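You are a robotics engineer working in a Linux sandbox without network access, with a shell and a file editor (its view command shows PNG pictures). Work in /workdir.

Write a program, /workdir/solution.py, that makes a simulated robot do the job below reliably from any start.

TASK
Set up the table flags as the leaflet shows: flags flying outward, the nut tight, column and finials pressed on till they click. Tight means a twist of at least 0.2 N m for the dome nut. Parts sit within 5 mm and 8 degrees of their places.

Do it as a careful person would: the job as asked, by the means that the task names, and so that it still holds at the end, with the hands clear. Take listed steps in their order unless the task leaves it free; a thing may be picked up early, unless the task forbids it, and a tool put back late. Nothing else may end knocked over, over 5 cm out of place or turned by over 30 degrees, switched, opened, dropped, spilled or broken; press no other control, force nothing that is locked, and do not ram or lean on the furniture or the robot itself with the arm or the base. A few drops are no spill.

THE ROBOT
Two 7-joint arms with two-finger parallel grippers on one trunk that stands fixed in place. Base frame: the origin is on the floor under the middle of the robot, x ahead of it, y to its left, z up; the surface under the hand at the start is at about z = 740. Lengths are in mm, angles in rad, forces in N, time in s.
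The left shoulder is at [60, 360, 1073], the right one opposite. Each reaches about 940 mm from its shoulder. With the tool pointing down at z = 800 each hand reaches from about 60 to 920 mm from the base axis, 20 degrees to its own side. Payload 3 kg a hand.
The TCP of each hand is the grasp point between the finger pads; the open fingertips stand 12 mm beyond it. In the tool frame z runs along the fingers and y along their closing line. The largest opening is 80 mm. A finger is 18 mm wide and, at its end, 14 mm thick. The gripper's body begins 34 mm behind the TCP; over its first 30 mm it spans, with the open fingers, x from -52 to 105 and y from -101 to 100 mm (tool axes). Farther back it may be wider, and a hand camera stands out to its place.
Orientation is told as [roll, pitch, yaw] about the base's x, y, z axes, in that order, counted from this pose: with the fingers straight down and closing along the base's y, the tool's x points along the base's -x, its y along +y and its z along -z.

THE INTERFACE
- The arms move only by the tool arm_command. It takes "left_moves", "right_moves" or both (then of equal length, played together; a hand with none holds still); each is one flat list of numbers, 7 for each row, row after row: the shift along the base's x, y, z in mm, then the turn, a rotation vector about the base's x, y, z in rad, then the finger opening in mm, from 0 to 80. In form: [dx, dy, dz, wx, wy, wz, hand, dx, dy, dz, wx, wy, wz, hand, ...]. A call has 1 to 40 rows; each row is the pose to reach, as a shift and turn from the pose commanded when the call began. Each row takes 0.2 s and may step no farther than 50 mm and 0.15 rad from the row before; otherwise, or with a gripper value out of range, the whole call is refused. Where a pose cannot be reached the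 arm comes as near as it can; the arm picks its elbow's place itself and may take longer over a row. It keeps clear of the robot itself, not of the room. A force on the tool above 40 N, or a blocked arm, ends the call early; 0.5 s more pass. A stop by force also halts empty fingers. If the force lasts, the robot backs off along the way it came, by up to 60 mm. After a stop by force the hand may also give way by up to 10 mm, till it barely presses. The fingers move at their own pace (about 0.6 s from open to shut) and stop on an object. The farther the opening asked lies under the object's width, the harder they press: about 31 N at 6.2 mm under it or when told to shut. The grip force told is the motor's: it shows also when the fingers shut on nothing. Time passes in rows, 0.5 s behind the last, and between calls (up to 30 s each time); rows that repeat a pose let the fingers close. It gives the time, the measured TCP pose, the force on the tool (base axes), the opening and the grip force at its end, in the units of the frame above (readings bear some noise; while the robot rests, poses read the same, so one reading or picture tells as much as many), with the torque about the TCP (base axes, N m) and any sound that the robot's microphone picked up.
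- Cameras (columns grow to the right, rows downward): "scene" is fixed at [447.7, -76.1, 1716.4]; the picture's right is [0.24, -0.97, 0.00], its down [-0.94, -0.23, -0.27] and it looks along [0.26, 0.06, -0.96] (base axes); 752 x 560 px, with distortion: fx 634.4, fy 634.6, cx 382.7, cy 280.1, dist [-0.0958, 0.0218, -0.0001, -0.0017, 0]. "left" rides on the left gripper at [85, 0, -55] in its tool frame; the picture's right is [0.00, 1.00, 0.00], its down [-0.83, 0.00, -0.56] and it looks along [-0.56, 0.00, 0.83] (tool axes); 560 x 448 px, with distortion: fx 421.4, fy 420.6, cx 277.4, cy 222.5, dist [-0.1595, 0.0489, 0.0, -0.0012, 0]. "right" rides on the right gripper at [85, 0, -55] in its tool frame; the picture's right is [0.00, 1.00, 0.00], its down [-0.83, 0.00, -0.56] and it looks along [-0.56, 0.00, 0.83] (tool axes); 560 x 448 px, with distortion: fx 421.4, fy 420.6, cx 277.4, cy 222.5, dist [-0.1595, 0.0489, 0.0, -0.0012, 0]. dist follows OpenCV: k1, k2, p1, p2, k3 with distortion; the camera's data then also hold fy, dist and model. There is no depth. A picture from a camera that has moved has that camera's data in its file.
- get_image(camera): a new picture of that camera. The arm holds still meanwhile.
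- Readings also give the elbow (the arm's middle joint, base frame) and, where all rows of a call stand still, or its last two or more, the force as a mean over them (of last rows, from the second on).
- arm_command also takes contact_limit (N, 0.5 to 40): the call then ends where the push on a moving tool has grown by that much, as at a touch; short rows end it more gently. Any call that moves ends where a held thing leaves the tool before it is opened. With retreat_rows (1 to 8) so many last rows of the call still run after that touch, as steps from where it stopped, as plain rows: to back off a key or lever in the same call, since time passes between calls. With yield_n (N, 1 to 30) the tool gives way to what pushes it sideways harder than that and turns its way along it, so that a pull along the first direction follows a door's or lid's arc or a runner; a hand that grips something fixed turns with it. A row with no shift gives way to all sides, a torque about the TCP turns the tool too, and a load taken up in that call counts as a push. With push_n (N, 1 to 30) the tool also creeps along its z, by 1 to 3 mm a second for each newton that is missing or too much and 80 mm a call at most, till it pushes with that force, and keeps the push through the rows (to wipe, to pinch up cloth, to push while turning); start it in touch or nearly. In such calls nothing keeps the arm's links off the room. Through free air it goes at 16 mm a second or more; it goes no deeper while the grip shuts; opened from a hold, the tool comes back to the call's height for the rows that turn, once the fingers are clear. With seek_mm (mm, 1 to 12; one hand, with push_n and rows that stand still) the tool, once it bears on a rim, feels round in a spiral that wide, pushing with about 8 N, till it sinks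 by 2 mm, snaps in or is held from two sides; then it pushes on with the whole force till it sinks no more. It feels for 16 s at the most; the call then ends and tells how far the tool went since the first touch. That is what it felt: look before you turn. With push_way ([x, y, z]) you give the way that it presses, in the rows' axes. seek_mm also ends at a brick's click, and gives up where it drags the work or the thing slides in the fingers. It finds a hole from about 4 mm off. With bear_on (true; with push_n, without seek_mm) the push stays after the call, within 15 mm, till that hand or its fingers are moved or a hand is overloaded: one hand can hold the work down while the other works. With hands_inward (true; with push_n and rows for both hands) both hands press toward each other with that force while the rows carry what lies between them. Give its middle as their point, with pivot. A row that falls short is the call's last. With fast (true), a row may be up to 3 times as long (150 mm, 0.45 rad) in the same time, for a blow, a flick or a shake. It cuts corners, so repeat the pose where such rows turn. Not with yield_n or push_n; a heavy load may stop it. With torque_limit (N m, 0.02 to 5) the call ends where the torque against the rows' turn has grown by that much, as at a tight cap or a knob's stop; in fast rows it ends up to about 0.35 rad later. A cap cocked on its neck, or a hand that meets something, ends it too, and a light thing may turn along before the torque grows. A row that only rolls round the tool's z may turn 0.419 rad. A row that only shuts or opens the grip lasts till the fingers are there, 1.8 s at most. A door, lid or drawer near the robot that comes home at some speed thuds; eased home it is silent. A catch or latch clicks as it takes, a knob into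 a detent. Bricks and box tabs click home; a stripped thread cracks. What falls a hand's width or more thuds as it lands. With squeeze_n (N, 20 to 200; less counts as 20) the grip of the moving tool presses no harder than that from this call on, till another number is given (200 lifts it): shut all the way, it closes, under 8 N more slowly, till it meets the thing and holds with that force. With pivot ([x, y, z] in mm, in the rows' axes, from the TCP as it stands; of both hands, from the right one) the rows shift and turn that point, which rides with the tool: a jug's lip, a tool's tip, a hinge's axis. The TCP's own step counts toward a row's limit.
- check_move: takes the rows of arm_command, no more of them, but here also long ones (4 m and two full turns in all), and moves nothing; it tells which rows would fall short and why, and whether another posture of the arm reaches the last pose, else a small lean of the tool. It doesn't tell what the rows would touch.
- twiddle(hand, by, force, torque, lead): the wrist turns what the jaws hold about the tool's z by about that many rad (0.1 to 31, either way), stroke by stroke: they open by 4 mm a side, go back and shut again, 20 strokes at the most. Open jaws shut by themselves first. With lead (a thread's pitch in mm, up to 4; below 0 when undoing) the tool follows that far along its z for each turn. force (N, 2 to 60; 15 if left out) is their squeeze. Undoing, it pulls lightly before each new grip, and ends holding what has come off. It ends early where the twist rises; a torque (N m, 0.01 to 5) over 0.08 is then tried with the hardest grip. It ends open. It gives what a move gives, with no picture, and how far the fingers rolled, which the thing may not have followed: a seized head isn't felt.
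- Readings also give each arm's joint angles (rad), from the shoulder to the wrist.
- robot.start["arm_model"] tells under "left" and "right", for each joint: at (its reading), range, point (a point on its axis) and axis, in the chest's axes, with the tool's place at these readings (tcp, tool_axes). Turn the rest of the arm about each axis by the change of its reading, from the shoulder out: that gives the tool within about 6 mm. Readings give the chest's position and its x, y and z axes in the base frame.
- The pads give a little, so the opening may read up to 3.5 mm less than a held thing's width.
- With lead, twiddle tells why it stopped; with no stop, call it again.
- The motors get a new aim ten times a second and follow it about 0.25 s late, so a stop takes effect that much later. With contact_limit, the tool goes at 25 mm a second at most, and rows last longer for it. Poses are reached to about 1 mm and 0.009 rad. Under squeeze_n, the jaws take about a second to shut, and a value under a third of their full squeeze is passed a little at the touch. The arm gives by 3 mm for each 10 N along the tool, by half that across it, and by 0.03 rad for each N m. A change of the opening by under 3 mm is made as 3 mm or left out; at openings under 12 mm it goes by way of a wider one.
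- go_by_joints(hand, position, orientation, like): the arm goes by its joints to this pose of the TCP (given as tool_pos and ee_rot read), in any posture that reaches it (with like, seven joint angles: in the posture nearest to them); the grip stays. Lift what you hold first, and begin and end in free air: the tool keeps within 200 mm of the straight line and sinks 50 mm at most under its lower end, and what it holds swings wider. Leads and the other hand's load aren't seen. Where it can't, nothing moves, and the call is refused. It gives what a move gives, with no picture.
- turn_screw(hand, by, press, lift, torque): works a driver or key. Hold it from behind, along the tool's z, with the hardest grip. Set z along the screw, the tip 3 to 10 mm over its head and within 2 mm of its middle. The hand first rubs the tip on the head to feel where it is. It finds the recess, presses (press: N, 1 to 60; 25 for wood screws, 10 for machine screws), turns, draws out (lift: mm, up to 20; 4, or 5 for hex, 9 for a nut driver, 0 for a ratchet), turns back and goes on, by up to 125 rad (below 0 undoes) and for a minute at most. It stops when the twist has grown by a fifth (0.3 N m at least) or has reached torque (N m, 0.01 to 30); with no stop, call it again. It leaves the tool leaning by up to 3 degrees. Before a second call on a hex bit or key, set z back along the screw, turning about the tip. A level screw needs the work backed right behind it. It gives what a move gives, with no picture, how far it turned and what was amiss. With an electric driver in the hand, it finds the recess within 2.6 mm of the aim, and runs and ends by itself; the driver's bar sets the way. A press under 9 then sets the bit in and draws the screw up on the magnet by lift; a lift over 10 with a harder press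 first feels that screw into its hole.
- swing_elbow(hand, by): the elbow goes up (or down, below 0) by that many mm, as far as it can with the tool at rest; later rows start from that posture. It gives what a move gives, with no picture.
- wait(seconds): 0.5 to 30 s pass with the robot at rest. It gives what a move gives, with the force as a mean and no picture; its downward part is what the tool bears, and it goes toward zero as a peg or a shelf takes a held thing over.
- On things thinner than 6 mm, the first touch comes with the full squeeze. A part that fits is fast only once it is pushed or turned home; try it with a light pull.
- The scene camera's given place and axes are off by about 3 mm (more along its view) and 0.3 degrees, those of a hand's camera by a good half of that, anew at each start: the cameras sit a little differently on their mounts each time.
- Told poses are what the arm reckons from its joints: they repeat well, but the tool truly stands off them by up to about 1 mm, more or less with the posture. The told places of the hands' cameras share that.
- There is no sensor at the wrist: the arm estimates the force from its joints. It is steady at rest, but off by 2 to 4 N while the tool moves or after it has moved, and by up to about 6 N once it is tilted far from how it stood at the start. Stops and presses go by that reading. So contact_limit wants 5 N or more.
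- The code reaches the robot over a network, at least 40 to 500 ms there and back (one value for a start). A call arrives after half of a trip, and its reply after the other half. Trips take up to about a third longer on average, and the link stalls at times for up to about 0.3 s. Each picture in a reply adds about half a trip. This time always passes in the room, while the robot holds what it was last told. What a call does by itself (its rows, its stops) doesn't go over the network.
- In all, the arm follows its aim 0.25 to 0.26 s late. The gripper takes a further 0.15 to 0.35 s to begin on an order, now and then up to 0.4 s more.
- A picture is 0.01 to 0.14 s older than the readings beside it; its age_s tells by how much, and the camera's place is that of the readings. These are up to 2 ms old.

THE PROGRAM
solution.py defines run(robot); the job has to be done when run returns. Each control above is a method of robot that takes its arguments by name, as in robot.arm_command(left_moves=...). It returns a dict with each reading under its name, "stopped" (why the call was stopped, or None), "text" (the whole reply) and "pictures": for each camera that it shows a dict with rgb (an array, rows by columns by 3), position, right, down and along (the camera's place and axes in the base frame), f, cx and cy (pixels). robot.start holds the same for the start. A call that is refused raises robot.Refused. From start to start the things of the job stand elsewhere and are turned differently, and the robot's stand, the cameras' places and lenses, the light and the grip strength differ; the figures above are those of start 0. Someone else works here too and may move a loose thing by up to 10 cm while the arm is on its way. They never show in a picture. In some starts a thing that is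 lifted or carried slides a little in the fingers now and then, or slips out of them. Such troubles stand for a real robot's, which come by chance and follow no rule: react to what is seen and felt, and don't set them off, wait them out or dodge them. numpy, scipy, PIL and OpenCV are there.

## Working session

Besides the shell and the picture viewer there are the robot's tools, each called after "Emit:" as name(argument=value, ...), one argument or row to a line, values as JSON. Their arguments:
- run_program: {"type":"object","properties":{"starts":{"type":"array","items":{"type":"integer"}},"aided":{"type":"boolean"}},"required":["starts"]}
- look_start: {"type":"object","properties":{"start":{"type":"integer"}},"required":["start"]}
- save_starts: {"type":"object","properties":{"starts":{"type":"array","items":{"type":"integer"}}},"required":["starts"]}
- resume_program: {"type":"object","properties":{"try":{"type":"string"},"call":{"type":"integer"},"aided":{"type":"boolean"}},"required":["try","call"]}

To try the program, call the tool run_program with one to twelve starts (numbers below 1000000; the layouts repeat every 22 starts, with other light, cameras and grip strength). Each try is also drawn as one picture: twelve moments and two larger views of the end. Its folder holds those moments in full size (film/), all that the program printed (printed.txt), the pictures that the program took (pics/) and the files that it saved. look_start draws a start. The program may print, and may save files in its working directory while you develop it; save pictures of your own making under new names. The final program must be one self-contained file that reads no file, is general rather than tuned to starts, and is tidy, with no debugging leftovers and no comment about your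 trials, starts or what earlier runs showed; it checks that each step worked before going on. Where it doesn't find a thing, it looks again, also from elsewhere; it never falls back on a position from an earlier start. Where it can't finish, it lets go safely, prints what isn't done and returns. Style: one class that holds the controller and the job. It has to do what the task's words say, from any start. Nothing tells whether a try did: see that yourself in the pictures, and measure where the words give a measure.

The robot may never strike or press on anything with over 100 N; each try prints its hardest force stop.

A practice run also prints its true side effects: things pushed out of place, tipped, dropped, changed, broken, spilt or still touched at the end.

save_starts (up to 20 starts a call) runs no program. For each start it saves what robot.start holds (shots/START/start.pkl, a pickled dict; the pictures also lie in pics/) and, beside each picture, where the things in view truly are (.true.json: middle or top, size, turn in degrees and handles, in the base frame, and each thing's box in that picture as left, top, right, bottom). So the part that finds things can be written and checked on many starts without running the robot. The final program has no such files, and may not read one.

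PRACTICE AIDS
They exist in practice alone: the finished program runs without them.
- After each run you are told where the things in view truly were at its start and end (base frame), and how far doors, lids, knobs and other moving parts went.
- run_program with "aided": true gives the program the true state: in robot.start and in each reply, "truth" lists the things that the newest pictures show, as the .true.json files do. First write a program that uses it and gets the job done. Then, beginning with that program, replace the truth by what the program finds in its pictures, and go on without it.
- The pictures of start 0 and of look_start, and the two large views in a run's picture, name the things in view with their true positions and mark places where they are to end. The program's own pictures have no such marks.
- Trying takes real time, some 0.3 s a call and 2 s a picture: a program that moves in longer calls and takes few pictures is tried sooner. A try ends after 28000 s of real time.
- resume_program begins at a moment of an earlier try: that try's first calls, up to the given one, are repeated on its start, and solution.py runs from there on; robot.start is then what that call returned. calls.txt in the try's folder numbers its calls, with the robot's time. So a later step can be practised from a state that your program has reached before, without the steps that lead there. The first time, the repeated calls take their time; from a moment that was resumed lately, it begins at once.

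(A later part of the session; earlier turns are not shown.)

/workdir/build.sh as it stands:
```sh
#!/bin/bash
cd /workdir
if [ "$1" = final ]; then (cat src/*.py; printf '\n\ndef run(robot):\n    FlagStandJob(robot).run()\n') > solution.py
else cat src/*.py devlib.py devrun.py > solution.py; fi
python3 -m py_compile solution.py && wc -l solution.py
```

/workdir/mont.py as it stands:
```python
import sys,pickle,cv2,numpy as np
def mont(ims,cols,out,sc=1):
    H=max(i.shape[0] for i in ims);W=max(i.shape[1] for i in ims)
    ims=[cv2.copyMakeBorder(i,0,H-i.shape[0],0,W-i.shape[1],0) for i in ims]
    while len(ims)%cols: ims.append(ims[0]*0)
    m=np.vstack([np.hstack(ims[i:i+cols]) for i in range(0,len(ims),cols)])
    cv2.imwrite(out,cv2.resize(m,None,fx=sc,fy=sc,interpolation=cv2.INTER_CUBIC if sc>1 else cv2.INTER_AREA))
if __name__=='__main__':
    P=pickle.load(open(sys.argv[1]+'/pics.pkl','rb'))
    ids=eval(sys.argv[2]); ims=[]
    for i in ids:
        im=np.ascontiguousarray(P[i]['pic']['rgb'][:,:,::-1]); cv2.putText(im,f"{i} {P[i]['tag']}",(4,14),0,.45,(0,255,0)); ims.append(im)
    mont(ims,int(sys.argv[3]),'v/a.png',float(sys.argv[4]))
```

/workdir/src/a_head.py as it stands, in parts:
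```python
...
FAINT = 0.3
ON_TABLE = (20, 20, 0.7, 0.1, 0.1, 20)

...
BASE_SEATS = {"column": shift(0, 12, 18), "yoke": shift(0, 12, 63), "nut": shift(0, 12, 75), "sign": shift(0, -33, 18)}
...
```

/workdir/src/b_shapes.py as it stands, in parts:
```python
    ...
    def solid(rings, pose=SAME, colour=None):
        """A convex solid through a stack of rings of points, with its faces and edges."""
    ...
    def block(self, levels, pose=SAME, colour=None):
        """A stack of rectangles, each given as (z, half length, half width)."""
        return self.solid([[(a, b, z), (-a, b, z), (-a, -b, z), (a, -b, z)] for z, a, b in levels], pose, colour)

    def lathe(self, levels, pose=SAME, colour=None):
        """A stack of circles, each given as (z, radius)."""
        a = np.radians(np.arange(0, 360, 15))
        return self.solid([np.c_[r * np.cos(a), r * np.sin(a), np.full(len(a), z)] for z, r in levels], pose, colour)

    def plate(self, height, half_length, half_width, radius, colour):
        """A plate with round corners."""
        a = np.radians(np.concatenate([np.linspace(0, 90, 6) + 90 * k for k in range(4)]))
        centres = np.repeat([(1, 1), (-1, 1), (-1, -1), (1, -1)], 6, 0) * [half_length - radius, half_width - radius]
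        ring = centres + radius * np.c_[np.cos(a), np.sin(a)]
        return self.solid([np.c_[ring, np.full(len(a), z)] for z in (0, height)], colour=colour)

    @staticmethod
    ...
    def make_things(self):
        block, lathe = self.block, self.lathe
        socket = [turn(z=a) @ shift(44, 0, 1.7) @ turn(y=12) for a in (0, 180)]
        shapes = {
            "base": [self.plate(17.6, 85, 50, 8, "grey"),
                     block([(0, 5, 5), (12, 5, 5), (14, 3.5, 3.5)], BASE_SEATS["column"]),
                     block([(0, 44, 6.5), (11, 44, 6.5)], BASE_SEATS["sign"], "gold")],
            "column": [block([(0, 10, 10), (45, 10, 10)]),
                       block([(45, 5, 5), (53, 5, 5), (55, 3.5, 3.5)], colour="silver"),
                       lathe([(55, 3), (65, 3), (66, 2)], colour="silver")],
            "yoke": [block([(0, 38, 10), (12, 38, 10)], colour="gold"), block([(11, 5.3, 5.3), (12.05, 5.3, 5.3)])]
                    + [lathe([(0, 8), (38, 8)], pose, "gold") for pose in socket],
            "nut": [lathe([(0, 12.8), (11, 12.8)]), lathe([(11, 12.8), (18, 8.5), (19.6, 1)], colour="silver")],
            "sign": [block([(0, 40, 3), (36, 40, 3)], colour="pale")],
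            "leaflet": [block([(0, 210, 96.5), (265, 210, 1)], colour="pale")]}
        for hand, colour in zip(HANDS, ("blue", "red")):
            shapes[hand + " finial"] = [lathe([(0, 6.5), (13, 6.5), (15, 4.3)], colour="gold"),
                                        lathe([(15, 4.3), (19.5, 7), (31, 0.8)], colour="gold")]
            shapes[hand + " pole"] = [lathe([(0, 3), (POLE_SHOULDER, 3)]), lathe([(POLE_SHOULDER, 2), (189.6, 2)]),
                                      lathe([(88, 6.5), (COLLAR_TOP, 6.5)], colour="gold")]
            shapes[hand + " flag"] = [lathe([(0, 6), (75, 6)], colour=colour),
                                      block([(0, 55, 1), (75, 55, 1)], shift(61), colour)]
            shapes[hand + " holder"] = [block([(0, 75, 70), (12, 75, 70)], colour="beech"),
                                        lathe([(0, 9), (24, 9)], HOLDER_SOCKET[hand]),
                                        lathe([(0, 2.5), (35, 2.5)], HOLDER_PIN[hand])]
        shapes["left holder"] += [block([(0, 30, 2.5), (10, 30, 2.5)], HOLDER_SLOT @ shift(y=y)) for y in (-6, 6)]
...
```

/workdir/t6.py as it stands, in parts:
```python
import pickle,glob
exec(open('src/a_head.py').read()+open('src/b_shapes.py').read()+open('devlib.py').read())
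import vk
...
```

```bash
cd /workdir && cat src/f_look.py src/g_job.py; cat devlib.py devrun.py
```

```text
    # ------------------------------------------------------------------ keeping track

    def riders(self, thing):
        """The thing and all that stands on it."""
        return [thing] + [rider for t in self.known() if t.on is thing for rider in self.riders(t)]

    def move_to(self, thing, pose):
        """Notes a new pose of a thing, and so of all that stands on it."""
        if thing.pose is not None:
            for rider in self.riders(thing)[1:]:
                rider.pose = pose @ inv(thing.pose) @ rider.pose
        thing.pose = pose

    def seat(self, thing):
        """The part that a thing is put on, and its pose there."""
        hand, base = thing.name.split()[0], self.things["base"]
        if thing.kind == "pole":
            yoke = self.things["yoke"]
            flip = 180 * (yoke.pose[:3, 0] @ base.pose[:3, 0] * SIDE[hand] > 0)
            return yoke, yoke.pose @ turn(z=flip) @ POLE_SEAT
        if thing.kind in ("flag", "finial"):
            pole = self.things[hand + " pole"]
            outward = heading(-SIDE[hand] * base.pose[:3, 0] @ pole.pose[:3, :3])
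            return pole, pole.pose @ turn(z=outward) @ shift(z=COLLAR_TOP if thing.kind == "flag" else POLE_SHOULDER)
        return base, base.pose @ BASE_SEATS[thing.kind]

    def storage(self, thing):
        """The holder that a pole, a flag or the sign comes in, and its pose there."""
        hand = "left" if thing.kind == "sign" else thing.name.split()[0]
        holder = self.things[hand + " holder"]
        return holder, holder.pose @ {"pole": HOLDER_SOCKET[hand], "flag": HOLDER_PIN[hand], "sign": HOLDER_SLOT}[thing.kind]

    def refresh(self, thing, views, pose=None):
        """Corrects the pose of a thing that should be about there, and tells whether the views show it."""
        pose = thing.pose if pose is None else pose
        if thing.kind == "pole" and pose[2, 2] > 0.9:
            frame, near, freedom = pose @ shift(z=15), grid(rx=(4, 0.2), ry=(4, 0.2)), (0.7, 0.7, 0.5, 3, 3, 0.01)
        elif thing.kind == "flag" and pose[2, 2] > 0.9:
            frame, near, freedom = pose, grid(x=(4, 1), y=(4, 1), rz=(20, 1)), (5, 5, 0.7, 1, 1, 10)
        else:
            frame, freedom = shift(*carry(pose, thing.middle)), ON_TABLE
            swing = 0 if thing.period == 1 and pose[2, 2] > 0.9 else min(8, 200 / thing.radius)
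            near = grid(x=(5, 0.7), y=(5, 0.7), rz=(swing, swing / 4 or 1))
        start = self.best_nearby(thing, pose, views, frame, near)[1] @ inv(pose)
        parts = [(thing, start @ pose)] + [(t, start @ pose @ inv(thing.pose) @ t.pose) for t in self.known()
                                           if t.on is thing and t.kind in ("column", "yoke")]
        pose = self.fit(parts, views, start @ frame, freedom) @ start @ pose
        thing.score = self.judge(thing, pose, views)
        if thing.score > thing.enough:
            self.move_to(thing, pose)
        return thing.score > thing.enough

    def refit_grip(self, hand, thing, views):
        """Measures how the held thing sits in the fingers, and tells whether it has slid."""
        tool = self.tool[hand]
        views = [Record(**{**vars(view), "pose": tool @ self.mount[hand]}) for view in views]
        firm = tool @ thing.taken
        firm = self.fit([(thing, firm)], views, tool, (0.3, 0.2, 0.3, 0.5, 0.5, 0.3)) @ firm
        slid = self.best_nearby(thing, firm, views, tool, grid(x=(8, 0.8), z=(10, 1), ry=(12, 3)))[1]
        slid = self.fit([(thing, slid)], views, tool, (4, 0.2, 4, 0.5, 5, 0.3)) @ slid
        thing.score, other = (self.edge_scores(thing, pose, views)[0] for pose in (firm, slid))
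        has_slid = other > thing.score + 0.08
        thing.grip = inv(tool) @ (slid if has_slid else firm)
        if has_slid:
            thing.taken = thing.grip
        self.set_tool(hand, tool)
        return has_slid

    def sweep(self):
        """Views of the whole table from both hands."""
        views = []
        for hand in HANDS:
            taken = []
            for x, y, lean, yaw in SURVEY:
                self.travel(hand, shift(x, y * SIDE[hand], 1090) @ turn(y=lean) @ turn(z=yaw) @ DOWN)
                if not self.held[hand]:
                    self.set_fingers(hand, 80)
                taken.append(self.photograph(hand))
            if hand not in self.table_colour:
                self.calibrate(hand, taken)
            views += taken
        return views

    def locate(self, thing, views):
        """Finds a thing anywhere in the views, and tells whether it did."""
        if thing.pose is not None and self.refresh(thing, views):
            return True
        hand = thing.name.split()[0]
        if thing.kind in ("pole", "sign"):
            thing.on, pose = self.storage(thing)
            return self.refresh(thing, views, pose)
        limits = {}
        if thing.kind == "leaflet":
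            limits = dict(around=turn(z=-90), swing=35)
        elif thing.kind == "flag":
            limits = dict(rests=[shift(z=12)])
        elif thing.kind == "holder" and thing.pose is None:
            self.things[hand + " flag"].on = thing
            limits = dict(around=self.things[hand + " flag"].pose @ inv(HOLDER_PIN[hand]), reach=35, swing=35)
        elif thing.kind == "holder":
            limits = dict(around=thing.pose, reach=130, swing=60)
        thing.score, pose = self.search(thing, views, **limits)
        if thing.score > thing.enough:
            self.move_to(thing, pose)
        return thing.score > thing.enough

    def survey(self):
        """Looks over the table and finds everything that is not yet part of the stand."""
        views = self.sweep()
        for kind in ("leaflet", "base", "flag", "holder", "pole", "sign", "yoke", "finial", "nut", "column"):
            for thing in self.things.values():
                if thing.kind == kind and not thing.fitted and thing.grip is None and not self.locate(thing, views):
                    raise Mishap(f"the {thing.name} is not to be seen")

    # ------------------------------------------------------------- taking and putting

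    def pick(self, thing, plan):
        """Takes a thing as planned, after close looks at it, and lifts it free."""
        hand, handling = plan.hand, HANDLING[thing.kind]
        thing.pose = plan.source
        self.travel(hand, thing.pose @ plan.grasp @ shift(z=-45), opening=handling.opening)
        views = []
        for back in (22, 0):
            views.append(self.photograph(hand))
            if not self.refresh(thing, views):
                raise Mishap(f"the {thing.name} is not where it was")
            goal = thing.pose @ plan.grasp @ shift(z=-back)
            if self.feel(hand, goal, 10, 4) and norm((self.tool[hand] - goal)[:3, 3]) > 2.5:
                self.glide(hand, goal @ shift(z=back - 45))
                raise Mishap(f"the hand touched something on its way to the {thing.name}")
        self.set_fingers(hand, 0)
        if abs(self.reading[hand + "_width"] - handling.width) > 3.5:
            self.let_go(hand, handling.opening, -45 * self.tool[hand][:3, 2])
            raise Mishap(f"the fingers missed the {thing.name}")
        miss = inv(self.tool[hand]) @ thing.pose @ plan.grasp
        thing.grip = thing.taken = motion([miss[0, 3], 0, miss[2, 3], 0, rotation_vector(miss)[1], 0]) @ inv(plan.grasp)
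        self.held[hand], thing.on, thing.fitted = thing, None, False
        if self.feel(hand, shift(*self.lift_out(thing) * thing.pose[:3, 2]) @ self.tool[hand], 20, 3):
            raise Mishap(f"the {thing.name} sticks")

    def let_go(self, hand, opening, away):
        """Opens the fingers and draws the hand away."""
        if self.held[hand]:
            self.held[hand].grip = self.held[hand] = None
        self.set_fingers(hand, opening)
        self.glide(hand, shift(*away) @ self.tool[hand], 0.6)

    def ease_off(self, hand, axis, idle):
        """Backs off along the axis till the tool barely presses."""
        excess = self.push(hand, axis) - idle - 2
        if excess > 2:
            self.send(hand, [shift(*0.3 * excess * axis) @ self.tool[hand]])

    def put_down(self, hand, thing, pose, ceiling=1200):
        """Stands the held thing on the table."""
        self.travel(hand, shift(z=self.lift_out(thing)) @ pose @ inv(thing.grip), ceiling)
        self.feel(hand, shift(z=-1.5 - 2 * (thing.kind == "base")) @ pose @ inv(thing.grip), 10, 1.5)
        self.ease_off(hand, UP, 0)
        self.let_go(hand, HANDLING[thing.kind].opening, -45 * self.tool[hand][:3, 2])
        thing.pose = pose
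        if not self.refresh(thing, [self.photograph(hand)]):
            raise Mishap(f"the {thing.name} does not stand where it was put")

    def set_aside(self, thing, keep_off=()):
        """Moves a small part to a free place near the robot, away from the given points too."""
        spots = grid(x=(75, 15), y=(315, 15))[:, :3] + [630, 30, TABLE]
        points = np.concatenate([self.obstacles([thing]), *keep_off])[::3]
        room = (cdist(spots[:, :2], points[:, :2]) - np.where(points[:, 2] > TABLE + 70, 40, 0)).min(1)
        room -= norm(thing.points[:, :2], axis=1).max()
        for wanted in (50, 30, 15):
            if (room > wanted).any():
                poses = [shift(*spot) @ turn(z=yaw) for spot in spread(spots[room > wanted], 12)
                         for yaw in range(0, thing.period, 30)]
                plan = self.plan(thing, poses)
                if plan:
                    self.pick(thing, plan)
                    return self.put_down(plan.hand, thing, plan.target)
        raise Mishap(f"no hand can get at the {thing.name}")

    # ------------------------------------------------------------------- the base

    @contextmanager
    def imagining(self):
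        """Lets poses be changed for a thought and then puts them back."""
        poses = [(thing, thing.pose) for thing in self.things.values()]
        try:
            yield
        finally:
            for thing, pose in poses:
                thing.pose = pose

    def small_parts(self):
        return [t for t in self.known() if t.kind in ("column", "yoke", "nut", "finial") and not t.fitted]

    def plan_fitting(self, thing):
        """The best hand and grip to take a thing to its seat, or None."""
        seat = self.seat(thing)[1]
        ignore = [self.things[name] for name in ("nut", "yoke", "column")] if thing.kind == "sign" else []
        return self.plan(thing, [seat], lift=HANDLING[thing.kind].mouth + 15, ignore=ignore)

    def rehearse(self, site):
        """What it would cost to put up poles, flags and sign with the base at this site."""
        cost = 0
        with self.imagining():
            for thing in self.small_parts():
                thing.pose = None
            self.things["base"].pose = site
            for thing in (self.things[name] for name in STEPS):
                if thing.pose is not None:
                    plan = self.plan_fitting(thing)
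                    if plan is None:
                        return np.inf
                    cost += plan.cost
                thing.pose = self.seat(thing)[1]
        return cost

    def choose_site(self):
        """A pose for the base, facing the robot, at which both arms can do all the steps."""
        base, small = self.things["base"], self.small_parts()
        fixed = self.obstacles([base, *small])
        middle = np.mean([self.things[hand + " holder"].pose[1, 3] for hand in HANDS])
        sites = []
        for x, y, *_, yaw in grid(x=(60, 20), y=(80, 20), rz=(30, 15)):
            site = shift(670 + x, middle + y, TABLE) @ turn(z=yaw - 90)
            nut = carry(site @ BASE_SEATS["nut"], HANDLING["nut"].spots[0])
            reach = min(self.strain(hand, shift(*nut) @ DOWN) for hand in HANDS)
            if self.least_gap(base.boxes, site, fixed) > 10 and reach < np.inf \
                    and norm(fixed[fixed[:, 2] > nut[2] + 25, :2] - nut[:2], axis=1).min() > 122:
                in_way = sum(self.least_gap(base.boxes, site, carry(t.pose, t.points)) < 14 for t in small)
                sites.append((reach + 6 * in_way + abs(x - 20) / 20 + abs(y) / 20 + abs(yaw) / 10, site))
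        sites.sort(key=first)
        best = np.inf, None
        for tried, (cost, site) in enumerate(sites):
            if tried >= 10 and best[1] is not None:
                break
            best = min(best, (cost + self.rehearse(site), site), key=first)
        if best[1] is None:
            raise Mishap("there is no room for the stand")
        return best[1]

    def base_way(self, site, but=()):
        """A plan to carry the base low over the table to a site and the room it sweeps, or None."""
        base = self.things["base"]
        with self.imagining():
            for thing in but:
                thing.pose = None
            plans = [self.plan(base, [site], [hand], grasps=[grasp]) for hand in HANDS for grasp in self.grasps(base)]
            for plan in sorted(filter(None, plans), key=lambda plan: plan.cost)[:4]:
                start, goal = (shift(z=self.lift_out(base)) @ pose @ plan.grasp for pose in (base.pose, site))
                path = self.route(plan.hand, start, goal, 10, self.obstacles([base]), (base.boxes, inv(plan.grasp)), LOW)
                if path:
                    ways = [self.way(plan.hand, a, b)[0] for a, b in zip([start] + path, path)]
                    plan.swept = np.concatenate([carry(at(share) @ inv(plan.grasp), base.points[::3])
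                                                 for at in ways for share in np.linspace(0, 1, 12)])
                    return plan
        return None

    def place_base(self):
        """Takes the base one stage nearer to its site, or a small part out of its way; True once it is there."""
        base, small = self.things["base"], self.small_parts()
        if self.site is None:
            self.site = self.choose_site()
        if norm((base.pose - self.site)[:2, 3]) < 6 and norm(rotation_vector(inv(self.site) @ base.pose)) < 5:
            return True
        turned = turn(z=heading(base.pose[:, 0]))
        stops = [self.site] + [shift(x, self.site[1, 3], TABLE) @ turned for x in (710, 670, 630) if x < base.pose[0, 3] - 20]
        for stop in stops:
            plan = self.base_way(stop)
            if plan:
                self.pick(base, plan)
                self.put_down(plan.hand, base, stop, LOW)
                return False
            plan = self.base_way(stop, small)
            if plan:
                nearest = min(small, key=lambda t: cdist(carry(t.pose, t.points[::9])[:, :2], plan.swept[:, :2]).min())
                self.set_aside(nearest, [plan.swept, carry(self.site, base.points)])
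                return False
        raise Mishap("the base cannot be moved")

    def clear_finials(self):
        """Sets aside a finial that no hand could take once the flags are up; True if there is none such."""
        with self.imagining():
            for thing in (self.things[name] for name in STEPS[:7]):
                thing.pose = self.seat(thing)[1]
            awkward = [t for t in self.small_parts() if t.kind == "finial" and self.plan_fitting(t) is None]
            stand = self.obstacles(self.small_parts())
        if awkward:
            self.set_aside(awkward[0], [stand])
        return not awkward

    # ------------------------------------------------------------------ fitting parts

    def line_up(self, hand, thing, spin):
        """Looks at the held thing and its seat from two sides, and returns the seat."""
        height = shift(z=HANDLING[thing.kind].mouth + 14)
        views = []
        for aside in (-16, 16):
            tool = self.seat(thing)[1] @ spin @ height @ inv(thing.grip)
            points, load = self.obstacles([thing]), (thing.boxes, thing.grip)
            free = [pose for pose in (tool @ shift(y=aside), tool @ shift(y=aside / 2))
                    if self.clearance(hand, pose, self.reading[hand + "_width"], points, load) > 5
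                    and self.strain(hand, pose, slack=5) < np.inf]
            self.travel(hand, (free + [tool])[0])
            views.append(self.photograph(hand))
        self.refit_grip(hand, thing, views)
        support = self.seat(thing)[0]
        if not self.refresh(support, views):
            raise Mishap(f"the {support.name} is not where it was")
        return self.seat(thing)[1] @ spin

    def lower(self, hand, thing, seat):
        """Feels the held thing down onto its seat, and returns how far above it the thing stopped."""
        mouth = HANDLING[thing.kind].mouth
        for height in (mouth + 8, mouth + 5, mouth + 3):
            self.glide(hand, seat @ shift(z=height) @ inv(thing.grip))
        self.idle = self.push(hand, seat[:3, 2])
        end = 3 if thing.kind == "sign" else -1.5
        for height, step in ((mouth - 5, 1), (5, 4 if mouth > 30 else 1), (end, 1)):
            if height < (inv(seat) @ thing.pose)[2, 3] and self.feel(hand, seat @ shift(z=height) @ inv(thing.grip), 7, step):
                break
        return (inv(seat) @ thing.pose)[2, 3]

    def press(self, hand, thing, seat, most):
        """Presses the held thing along its seat's axis with growing force, and tells whether it clicked."""
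        axis = seat[:3, 2]
        for _ in range(30):
            force = self.push(hand, axis) - self.idle
            if "snap" in self.heard or force > most or (inv(seat) @ thing.pose)[2, 3] < -4:
                break
            self.send(hand, [shift(*-(1.5 if force < most - 6 else 0.7) * axis) @ self.tool[hand]])
        return "snap" in self.heard

    def insert(self, hand, thing, spin):
        """Puts the held thing into its seat, feeling round where it lands on the rim, and returns the seat."""
        handling = HANDLING[thing.kind]
        for attempt, (x, y) in enumerate(TRIALS):
            if attempt % 5 == 0:
                seat = self.line_up(hand, thing, spin)
            aim = seat @ shift(x, y)
            self.heard = ""
            if self.lower(hand, thing, aim) > handling.home:
                self.press(hand, thing, aim, 8)
            if (inv(aim) @ thing.pose)[2, 3] <= handling.home:
                return aim
            self.glide(hand, aim @ shift(z=handling.mouth + 10) @ inv(thing.grip))
        raise Mishap(f"the {thing.name} does not go in")

    def stroke(self, hand, thing, seat, angle):
        """Turns the nut clockwise by the angle or till it resists, lets go, and returns the twist that it bore."""
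        start = self.tool[hand]
        rows = int(angle / 16) + 1
        self.send(hand, [shift(z=-share * angle / 360) @ start @ turn(z=share * angle)
                         for share in np.arange(1, rows + 1) / rows], torque_limit=0.6)
        held = self.reading[hand + "_moment"][2]
        self.held[hand] = None
        self.set_fingers(hand, 36)
        return held - self.reading[hand + "_moment"][2]

    def screw_on(self, hand, thing, seat):
        """Turns the nut down its thread, stroke by stroke, till it is tight."""
        grip, bearing = thing.grip, self.attitude(hand, self.tool[hand])[2]
        first_yaw, last_yaw = (bearing - 45 * SIDE[hand] + swing for swing in (140, -140))
        for _ in range(16):
            angle = max(10, self.attitude(hand, self.tool[hand])[1] - last_yaw)
            twist = self.stroke(hand, thing, seat, angle)
            if twist > 0.24 and (inv(seat) @ thing.pose)[2, 3] < 3:
                return
            place = carry(thing.pose, HANDLING["nut"].spots[0])
            self.glide(hand, shift(*place) @ turn(z=first_yaw) @ DOWN)
            self.set_fingers(hand, 0)
            self.held[hand], thing.grip = thing, grip
        raise Mishap("the nut does not get tight")

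    def install(self, thing):
        """Fits a part to the stand, or moves it to where that can be done; True once it is fitted."""
        if thing.fitted:
            return True
        plan = self.plan_fitting(thing)
        if plan is None:
            self.set_aside(thing)
            return False
        hand, spin = plan.hand, inv(self.seat(thing)[1]) @ plan.target
        self.pick(thing, plan)
        seat = self.insert(hand, thing, spin)
        if thing.kind in ("column", "finial") and not self.press(hand, thing, seat, 30):
            raise Mishap(f"the {thing.name} does not click")
        self.ease_off(hand, seat[:3, 2], self.idle)
        if thing.kind == "nut":
            self.screw_on(hand, thing, seat)
        self.let_go(hand, 13 if thing.kind == "sign" else HANDLING[thing.kind].opening, 42 * seat[:3, 2])
        thing.on, thing.pose = self.seat(thing)
        thing.fitted = True
        self.refresh(thing, [self.photograph(hand)])
        return True

    def run(self):
        self.survey()
        left, right = (self.things[hand + " finial"] for hand in HANDS)
        left.pose, right.pose = sorted((left.pose, right.pose), key=lambda pose: -pose[1, 3])
        steps = [self.place_base] + [partial(self.install, self.things[name]) for name in STEPS]
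        steps.insert(4, self.clear_finials)
        for step in steps:
            for _ in range(8):
                try:
                    if step():
                        break
                except Mishap as mishap:
                    print(mishap)
                    if any(self.held.values()):
                        raise
                    self.survey()
            else:
                return
        for hand in HANDS:
            self.travel(hand, PARK[hand])
# development only: true poses from the aids
def true_poses(truth):
    out = {}
    names = {'flag stand base': ('base', (0, 0, 16)), 'two socket yoke': ('yoke', (0, 0, 20.3)), 'flag pole': ('pole', (0, 0, 95)),
             'blue flag': ('left flag', (55, 0, 37.5)), 'red flag': ('right flag', (55, 0, 37.5)), 'welcome sign': ('sign', (0, 0, 18)),
             'square column': ('column', (0, 0, 33)), 'dome nut': ('nut', (0, 0, 10)), 'spear finial': ('finial', (0, 0, 15.3)),
             'flag holder': ('holder', (0, 0, 23.3))}
    seen = set()
    for t in truth or []:
        if t['name'] in names and (t['name'], tuple(t['centre'])) not in seen:
            seen.add((t['name'], tuple(t['centre'])))
            n, c = names[t['name']]
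            out.setdefault(n, []).append(shift(*t['centre']) @ turn(z=t['yaw']) @ inv(shift(*c)))
    return out
def true_of(tp, name, near=None):
    c = tp.get(name) or tp.get(name.split()[-1]) or []
    if not c: return None
    if near is not None: return min(c, key=lambda p: norm(p[:3, 3] - near[:3, 3]))
    return max(c, key=lambda p: p[1, 3] * SIDE.get(name.split()[0], 1))
CENTRES = dict(base=(0,0,16), yoke=(0,0,20.3), pole=(0,0,95), flag=(55,0,37.5), sign=(0,0,18), column=(0,0,33), nut=(0,0,10), finial=(0,0,15.3), holder=(0,0,23.3))

import pickle, time, traceback
np.set_printoptions(precision=1, suppress=True, linewidth=200)
class Spy:
    def __init__(s, robot):
        s.r = robot; s.start = robot.start; s.Refused = robot.Refused; s.n = 0; s.truth = robot.start.get('truth')
    def __getattr__(s, name):
        def call(**k):
            s.n += 1; r = getattr(s.r, name)(**k); s.last = r
            if 'truth' in r and name == 'get_image': s.truth = r['truth']
            ex = [x[:170] for x in r['text'].split('\n') if name != 'get_image' and not x.startswith(('left_', 'right_', 'chest', 'time', 'left joints', 'right joints', 'stops so far'))]
            if ex: log('   !', s.n, ex)
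            return r
        return call
LOG = open('log.txt', 'w')
def log(*a): print(*a, file=LOG, flush=True)
def brief(a):
    if isinstance(a, Record): return getattr(a, 'name', None) or (f"plan({a.hand},{a.cost:.1f},tilt {np.degrees(np.arccos(np.clip(-a.grasp[2,2],-1,1))):.0f})" if hasattr(a, 'grasp') else 'rec')
    if isinstance(a, np.ndarray) and a.shape == (4, 4): return f"{a[:3,3]}/{heading(a[:,0]):.0f}"
    if isinstance(a, (list, tuple)): return '[' + ','.join(brief(x) for x in a[:2]) + ']'
    if isinstance(a, float): return f'{a:.2f}'
    return str(a)[:40]
class Dev(FlagStandJob):
    pics = []; tag = ''
    def photograph(self, hand):
        v = super().photograph(hand)
        self.pics.append(dict(tag=self.tag, cam=hand, pic=self.robot.last['pictures'][hand], truth=self.robot.last.get('truth'), call=self.robot.n,
                              state={k: x for k, x in self.reading.items() if k not in ('pictures', 'truth', 'arm_model')},
                              poses={n: t.pose for n, t in self.things.items()}, held=self.held[hand] and self.held[hand].name))
        v.n = len(self.pics) - 1
        return v
    def errors(self, things):
        tp = true_poses(self.robot.truth); out = []
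        for t in things:
            if t.pose is None or t.kind == 'leaflet': continue
            c = np.array(CENTRES[t.kind]); T = true_of(tp, t.name, t.pose)
            if T is not None and norm(carry(t.pose, c) - carry(T, c)) < 150:
                p = max(t.period, 1e-3); out.append(f"{t.name} s={t.score:.2f} err {carry(t.pose, c) - carry(T, c)} {(heading(t.pose[:,0]) - heading(T[:,0]) + p / 2) % p - p / 2:.1f}")
        return out
def traced(name, after):
    f = getattr(FlagStandJob, name)
    def g(self, *a, **k):
        head = f"[{self.robot.n} p{len(self.pics)} t{self.reading['time']:.0f}] {name}({', '.join(map(brief, a))})"
        if not after: log(head); self.tag = name + ' ' + ' '.join(brief(x) for x in a if isinstance(x, Record))
        t = time.process_time(); r = f(self, *a, **k); t = time.process_time() - t
        if after:
            h = a[0] if a and isinstance(a[0], str) and a[0] in HANDS else None
            log('   ', head, '->', brief(r), f'{t:.1f}s' if t > 1 else '', *self.errors([x for x in a if isinstance(x, Record) and hasattr(x, 'kind')] if name.startswith(('re','loc')) else []),
                *([self.reading[h + '_force'], self.reading[h + '_moment'][2], self.reading[h + '_width'], self.reading[h + '_gripper_force'], self.tool[h][:3, 3]] if h else []))
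        return r
    setattr(Dev, name, g)
for n in 'sweep survey pick put_down set_aside install insert place_base screw_on let_go inspect'.split():
    if hasattr(FlagStandJob, n): traced(n, False)
for n in 'refresh refit_grip refit_seat locate feel lower press stroke line_up choose_site set_fingers'.split():
    if hasattr(FlagStandJob, n): traced(n, True)
def run(robot):
    job = Dev(Spy(robot))
    try: job.run()
    except BaseException: log(traceback.format_exc()); raise
    finally:
        log('cpu', time.process_time()); pickle.dump(job.pics, open('pics.pkl', 'wb'))
```

View /workdir/start0/pics/000_scene.png

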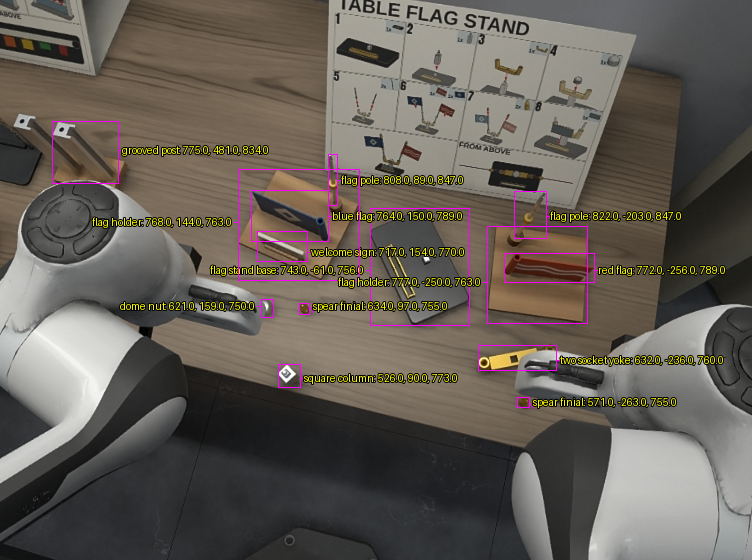

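```bash
cd /workdir && ls; ls runs; cat off.py ov.py; cat ba.py | head -80
```

```text
__pycache__
ba.py
build.sh
dev_base.py
dev_collect.py
devlib.py
devrun.py
lay.py
mont.py
off.py
ov.py
pics
runs
shots
solution.py
src
start0
t1.py
t2.py
t3.py
t4.py
t5.py
t6.py
t7.py
t8.py
t9.py
tab.py
v
vk.py
xlib.py
003_start3
004_start0
005_start0
006_start0
007_start0
008_start0
009_start0
010_start0
011_start0
012_start1
013_start22
013_start25
013_start27
013_start29
013_start33
013_start36
014_start1
015_start5
016_start6
import pickle,glob,time,sys
exec(''.join(open(f).read() for f in sorted(glob.glob('src/*.py')))+open('devlib.py').read())
from mont import mont
np.set_printoptions(precision=2,suppress=True,linewidth=200)
class Fake:
    start={}
    def get_image(s,camera): return {'pictures':{camera:s.p}}
def load(job,q):
    job.robot.p=q['pic']; job.reading=q['state']; return job.photograph(q['cam'])
def overlay(job,view,items,size=400,crop=True,gain=1.5):
    uv=np.concatenate([job.edges_seen(t,p,view,2.5)[1] for t,p in items]); uv=uv[job.lookup(view.open,uv)>0]
    h,w=view.rgb.shape[:2]
    x0,y0,x1,y1=(*np.maximum(uv.min(0)-12,0).astype(int),*np.minimum(uv.max(0)+12,[w,h]).astype(int)) if crop and len(uv) else (0,0,w,h)
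    sc=size/max(x1-x0,y1-y0)
    rgb=view.rgb*gain*100/job.table_colour[view.hand].mean(); rgb=rgb*(1-(view.open[...,None]==0)*np.array([0,.3,0]))
    im=cv2.resize(np.clip(rgb[y0:y1,x0:x1,::-1],0,255).astype(np.uint8),None,fx=sc,fy=sc,interpolation=cv2.INTER_CUBIC)
    for u in (uv-[x0,y0]+.5)*sc-.5: cv2.circle(im,tuple(np.round(u).astype(int).tolist()),int(sc>2),(0,255,0),-1)
    return np.ascontiguousarray(im[::-1,::-1])
from off import *
# usage: ov.py RUN ids [names] : overlays with the poses as they stood at the next picture
def setup(d):
    P=pickle.load(open(d+'/pics.pkl','rb')); f=Fake(); f.start=P[0]['state']; job=FlagStandJob(f)
    V=[load(job,q) for q in P[:8]]
    for h in HANDS: job.calibrate(h,[v for v in V if v.hand==h])
    return job,P,V
def at(job,P,i,nxt=1):
    q=P[i]; v=load(job,q); n=P[min(i+nxt,len(P)-1)]
    for k,t in job.things.items(): t.pose=(q if k in(q['held'],n['held']) else n)['poses'][k]
    return v
if __name__=='__main__':
    d=glob.glob('runs/'+sys.argv[1]+'*')[-1]; job,P,V=setup(d); ims=[]
    for x in eval(sys.argv[2]):
        i,names=(x,None) if isinstance(x,int) else (x[0],x[1:])
        v=at(job,P,i); im=overlay(job,v,[(t,t.pose) for t in job.known() if not names or t.name in names],int(sys.argv[4]),bool(names),1.3)
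        cv2.putText(im,f"{i} {P[i]['tag']}",(4,14),0,.5,(0,255,255)); ims.append(im)
    mont(ims,int(sys.argv[3]),'v/a.png')
from ov import *
def rplate(job,levels):
    a = np.radians(np.concatenate([np.linspace(0, 90, 6) + 90 * k for k in range(4)]))
    c = np.repeat([(1, 1), (-1, 1), (-1, -1), (1, -1)], 6, 0) * [77,42]
    return job.solid([np.c_[c+r*np.c_[np.cos(a),np.sin(a)],np.full(24,z)] for z,r in levels])
M={'base':([1.5,44,6.2,44.3,7.3,11.5,-33,12,3.5,.01],lambda j,p:[rplate(j,[(p[9],8),(18-p[0],8),(18-.3*p[0],8-.3*p[0]),(18,8-p[0])]),j.block([(0,5,5),(p[7],5,5),(14,p[8],p[8])],shift(0,12,18)),j.block([(0,p[1],p[2]),(p[5],p[3],p[4])],shift(0,p[6],18))]),
 'nut':([12.8,11,17.8,8.3,19.6,12.8],lambda j,p:[j.lathe([(0,p[0]),(p[1],p[5])]),j.lathe([(p[1],p[5]),(p[2],p[3]),(p[4],1)])]),
 'finial':([6.5,13,15,4.3,19.5,7,31,.8],lambda j,p:[j.lathe([(0,p[0]),(p[1],p[0]),(p[2],p[3])]),j.lathe([(p[2],p[3]),(p[4],p[5]),(p[6],p[7])])]),
 'column':([10,45,5,53,55,3.5,3,65],lambda j,p:[j.block([(0,p[0],p[0]),(p[1],p[0],p[0])]),j.block([(p[1],p[2],p[2]),(p[3],p[2],p[2]),(p[4],p[5],p[5])]),j.lathe([(p[4],p[6]),(p[7],p[6]),(66,2)])]),
 'yoke':([38,10,12,5.3,44,1.7,8,38],lambda j,p:[j.block([(0,p[0],p[1]),(p[2],p[0],p[1])]),j.block([(11,p[3],p[3]),(p[2]+.05,p[3],p[3])])]+[j.lathe([(0,p[6]),(p[7],p[6])],turn(z=a)@shift(p[4],0,p[5])@turn(y=12)) for a in(0,180)])}
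def fine(job,t,T,v):
    seen=job.edges_seen(t,T,v,2); _,px,n,w=(a[job.lookup(v.open,seen[1])>0] for a in seen)
    return (job.match(v,px,n,.8)[1]*w).sum()/w.sum() if len(px)>20 else 0
def gather(kind,pats):
    D=[]
    for d in sorted(sum([glob.glob('runs/'+p+'*') for p in pats],[])):
        P=[p for p in pickle.load(open(d+'/pics.pkl','rb')) if p['cam']!='scene']; f=Fake(); f.start=P[0]['state']; job=FlagStandJob(f)
        V=[load(job,q) for q in P[:8] if q['state'][q['cam']+'_width']>79]
        for h in HANDS: job.calibrate(h,[v for v in V if v.hand==h])
        t=[t for t in job.things.values() if t.kind==kind][0]
        for q in P:
            for T in true_poses(q['truth']).get(kind,[]):
                if abs(T[2,3]-740)<1.1 and norm(q['pic']['position']-T[:3,3])<(240 if kind=='base' else 190) and q.get('held')!=t.name:
                    T[2,3]=740; D.append([job,t,T,load(job,q),T.copy(),q.get('poses',{})])
    return D
if __name__=='__main__':
  for kind in sys.argv[1].split(','):
    D=gather(kind,sys.argv[2:])[:30]; p,mk=M[kind]; p=np.array(p,float)
    def total(p,refit=None):
        sol=mk(D[0][0],p); s=0
        for d in D:
            job,t,T,v,T0,poses=d; t.solids=sol
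            for k,o in job.things.items(): o.pose=poses.get(k) if o.kind!=kind else None
            if refit: T=d[2]=job.fit([(t,T)],[v],T,(20,20,refit,.01,.01,20),(4,3,2,1.5,1,1) if T is d[4] or it==0 else (1,1))@T
            s+=fine(job,t,T,v)
        return s/len(D)
    for it,step in enumerate((.4,.3,.2,.2,.1,.1)):
        best=total(p,.001 if kind!='base' else 1)
        for i in range(len(p)):
            for sg in(1,-1):
                q=p.copy(); q[i]+=sg*step; s=total(q)
                if s>best: best,p=s,q; break
    print(kind,len(D),round(best,3),p)
    E=np.array([(d[2]-d[4])[:3,3]@np.c_[(u:=unit((d[4]-d[3].pose)[:3,3]*[1,1,0])),np.cross(UP,u),UP] for d in D]); print('  away,side,z',E.mean(0),E.std(0))
    for _ in range(3): total(p,5)
    E=np.array([(d[2]-d[4])[2,3] for d in D]); print('  free z',E.mean().round(2),E.std().round(2))
```

```bash
cd /workdir && python3 - <<'E'
import re
def sub(f,a,b,n=1):
    s=open(f).read(); assert a in s,(f,a); open(f,'w').write(s.replace(a,b) if n==0 else s.replace(a,b,n))
sub('src/a_head.py','ON_TABLE = (20, 20, 0.7, 0.1, 0.1, 20)','ON_TABLE = (20, 20, 0.001, 0.001, 0.001, 20)')
sub('src/b_shapes.py','''    def plate(self, height, half_length, half_width, radius, colour):
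        """A plate with round corners."""
        a = np.radians(np.concatenate([np.linspace(0, 90, 6) + 90 * k for k in range(4)]))
        centres = np.repeat([(1, 1), (-1, 1), (-1, -1), (1, -1)], 6, 0) * [half_length - radius, half_width - radius]
        ring = centres + radius * np.c_[np.cos(a), np.sin(a)]
        return self.solid([np.c_[ring, np.full(len(a), z)] for z in (0, height)], colour=colour)
''','''    def plate(self, levels, x, y, colour):
        """A stack of rectangles with round corners about (x, y) and its mirror images, each given as (z, radius)."""
        a = np.radians(np.concatenate([np.linspace(0, 90, 6) + 90 * k for k in range(4)]))
        centres = np.repeat([(x, y, 0), (-x, y, 0), (-x, -y, 0), (x, -y, 0)], 6, 0)
        return self.solid([centres + np.c_[r * np.cos(a), r * np.sin(a), np.full(len(a), z)] for z, r in levels],
                          colour=colour)
''')
sub('src/b_shapes.py','''[self.plate(17.6, 85, 50, 8, "grey"),
                     block([(0, 5, 5), (12, 5, 5), (14, 3.5, 3.5)], BASE_SEATS["column"]),
                     block([(0, 44, 6.5), (11, 44, 6.5)], BASE_SEATS["sign"], "gold")],
            "column": [block([(0, 10, 10), (45, 10, 10)]),
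                       block([(45, 5, 5), (53, 5, 5), (55, 3.5, 3.5)], colour="silver"),
                       lathe([(55, 3), (65, 3), (66, 2)], colour="silver")],
            "yoke": [block([(0, 38, 10), (12, 38, 10)], colour="gold"), block([(11, 5.3, 5.3), (12.05, 5.3, 5.3)])]
                    + [lathe([(0, 8), (38, 8)], pose, "gold") for pose in socket],
            "nut": [lathe([(0, 12.8), (11, 12.8)]), lathe([(11, 12.8), (18, 8.5), (19.6, 1)], colour="silver")],''',
'''[self.plate([(0, 8), (16.6, 8), (17.6, 7.6), (18, 6.6)], 77, 42, "grey"),
                     block([(0, 5, 5), (12.4, 5, 5), (14, 3.7, 3.7)], BASE_SEATS["column"]),
                     block([(0, 44.4, 6.4), (10.5, 44.2, 7.3)], BASE_SEATS["sign"], "gold")],
            "column": [block([(0, 9.8, 9.8), (44.6, 9.8, 9.8)]),
                       block([(44.6, 5, 5), (53.9, 5, 5), (55.8, 3.5, 3.5)], colour="silver"),
                       lathe([(55.8, 2.9), (64.5, 2.9), (66, 2)], colour="silver")],
            "yoke": [block([(0, 37.7, 10), (11.5, 37.7, 10)], colour="gold"), block([(11, 5.2, 5.2), (11.55, 5.2, 5.2)])]
                    + [lathe([(0, 8.4), (37.6, 8.4)], pose, "gold") for pose in socket],
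            "nut": [lathe([(0, 13.1), (11.7, 13.1)]), lathe([(11.7, 13.1), (18, 8.5), (19.6, 1)], colour="silver")],''')
sub('src/b_shapes.py','''[lathe([(0, 6.5), (13, 6.5), (15, 4.3)], colour="gold"),
                                        lathe([(15, 4.3), (19.5, 7), (31, 0.8)], colour="gold")]''','''[lathe([(0, 6.9), (12.4, 6.9), (14.5, 4.5)], colour="gold"),
                                        lathe([(14.5, 4.5), (19.3, 6.7), (31.3, 0.8)], colour="gold")]''')
sub('src/f_look.py','(0.7, 0.7, 0.5, 3, 3, 0.01)','(0.7, 0.7, 0.001, 3, 3, 0.001)')
sub('src/f_look.py','(5, 5, 0.7, 1, 1, 10)','(5, 5, 0.001, 1, 1, 10)')
E
cat > sub.py <<'E'
def sub(f,a,b):
    f='src/'+[x for x in __import__('os').listdir('src') if x.startswith(f)][0] if len(f)==1 else f
    s=open(f).read(); assert s.count(a)==1,(f,a,s.count(a)); open(f,'w').write(s.replace(a,b))
E
./build.sh
```

```text
1281 solution.py
```

Emit:
run_program(
  starts=[6],
  aided=true,
)

```text
start 6: the program ran to its end; ended at 1054 s after 372 calls; force stops 0; side effects: none; picture: runs/017_start6/film.png
truly, at the start (base frame, mm): flag stand base middle [756.0, 25.0, 756.0], turned -98.0 degrees; two socket yoke middle [613.0, 41.0, 760.0], turned -44.0 degrees; flag pole middle [779.0, 203.0, 847.0], turned -108.0 degrees; blue flag middle [744.0, 269.0, 789.0], turned 72.0 degrees; flag pole middle [699.0, -145.0, 847.0], turned -104.0 degrees; red flag middle [635.0, -178.0, 789.0], turned -104.0 degrees; welcome sign middle [698.0, 279.0, 770.0], turned -108.0 degrees; square column middle [545.0, 246.0, 773.0], turned 83.0 degrees; dome nut middle [594.0, 186.0, 750.0], turned -64.0 degrees; spear finial middle [596.0, 119.0, 755.0], turned 41.0 degrees; spear finial middle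 [585.0, 239.0, 755.0], turned -171.0 degrees; flag holder middle [641.0, -175.0, 763.0], turned -104.0 degrees; grooved post middle [775.0, 581.0, 834.0], turned -90.0 degrees; thumb nut middle [655.0, 580.0, 748.0], turned 180.0 degrees; flag holder middle [747.0, 263.0, 763.0], turned -108.0 degrees; grooved post middle [775.0, 646.0, 834.0], turned -90.0 degrees
truly, at the end (base frame, mm): flag stand base middle [768.0, 45.0, 756.0], turned 138.0 degrees; two socket yoke middle [760.0, 36.0, 824.0], turned 138.0 degrees; flag pole middle [779.0, 203.0, 847.0], turned -108.0 degrees; blue flag middle [744.0, 269.0, 789.0], turned 72.0 degrees; flag pole middle [699.0, -145.0, 847.0], turned -104.0 degrees; red flag middle [635.0, -178.0, 789.0], turned -104.0 degrees; welcome sign middle [698.0, 279.0, 770.0], turned -108.0 degrees; square column middle [760.0, 36.0, 791.0], turned -41.0 degrees; dome nut middle [760.0, 36.0, 825.0], turned 68.0 degrees; spear finial middle [596.0, 119.0, 755.0], turned 41.0 degrees; spear finial middle [585.0, 239.0, 755.0], turned -171.0 degrees; flag holder middle [641.0, -175.0, 763.0], turned -104.0 degrees
the nut slipped out of the fingers
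the nut slipped out of the fingers
no hand can get at the nut
no hand can get at the nut
no hand can get at the nut
no hand can get at the nut
no hand can get at the nut
no hand can get at the nut
```

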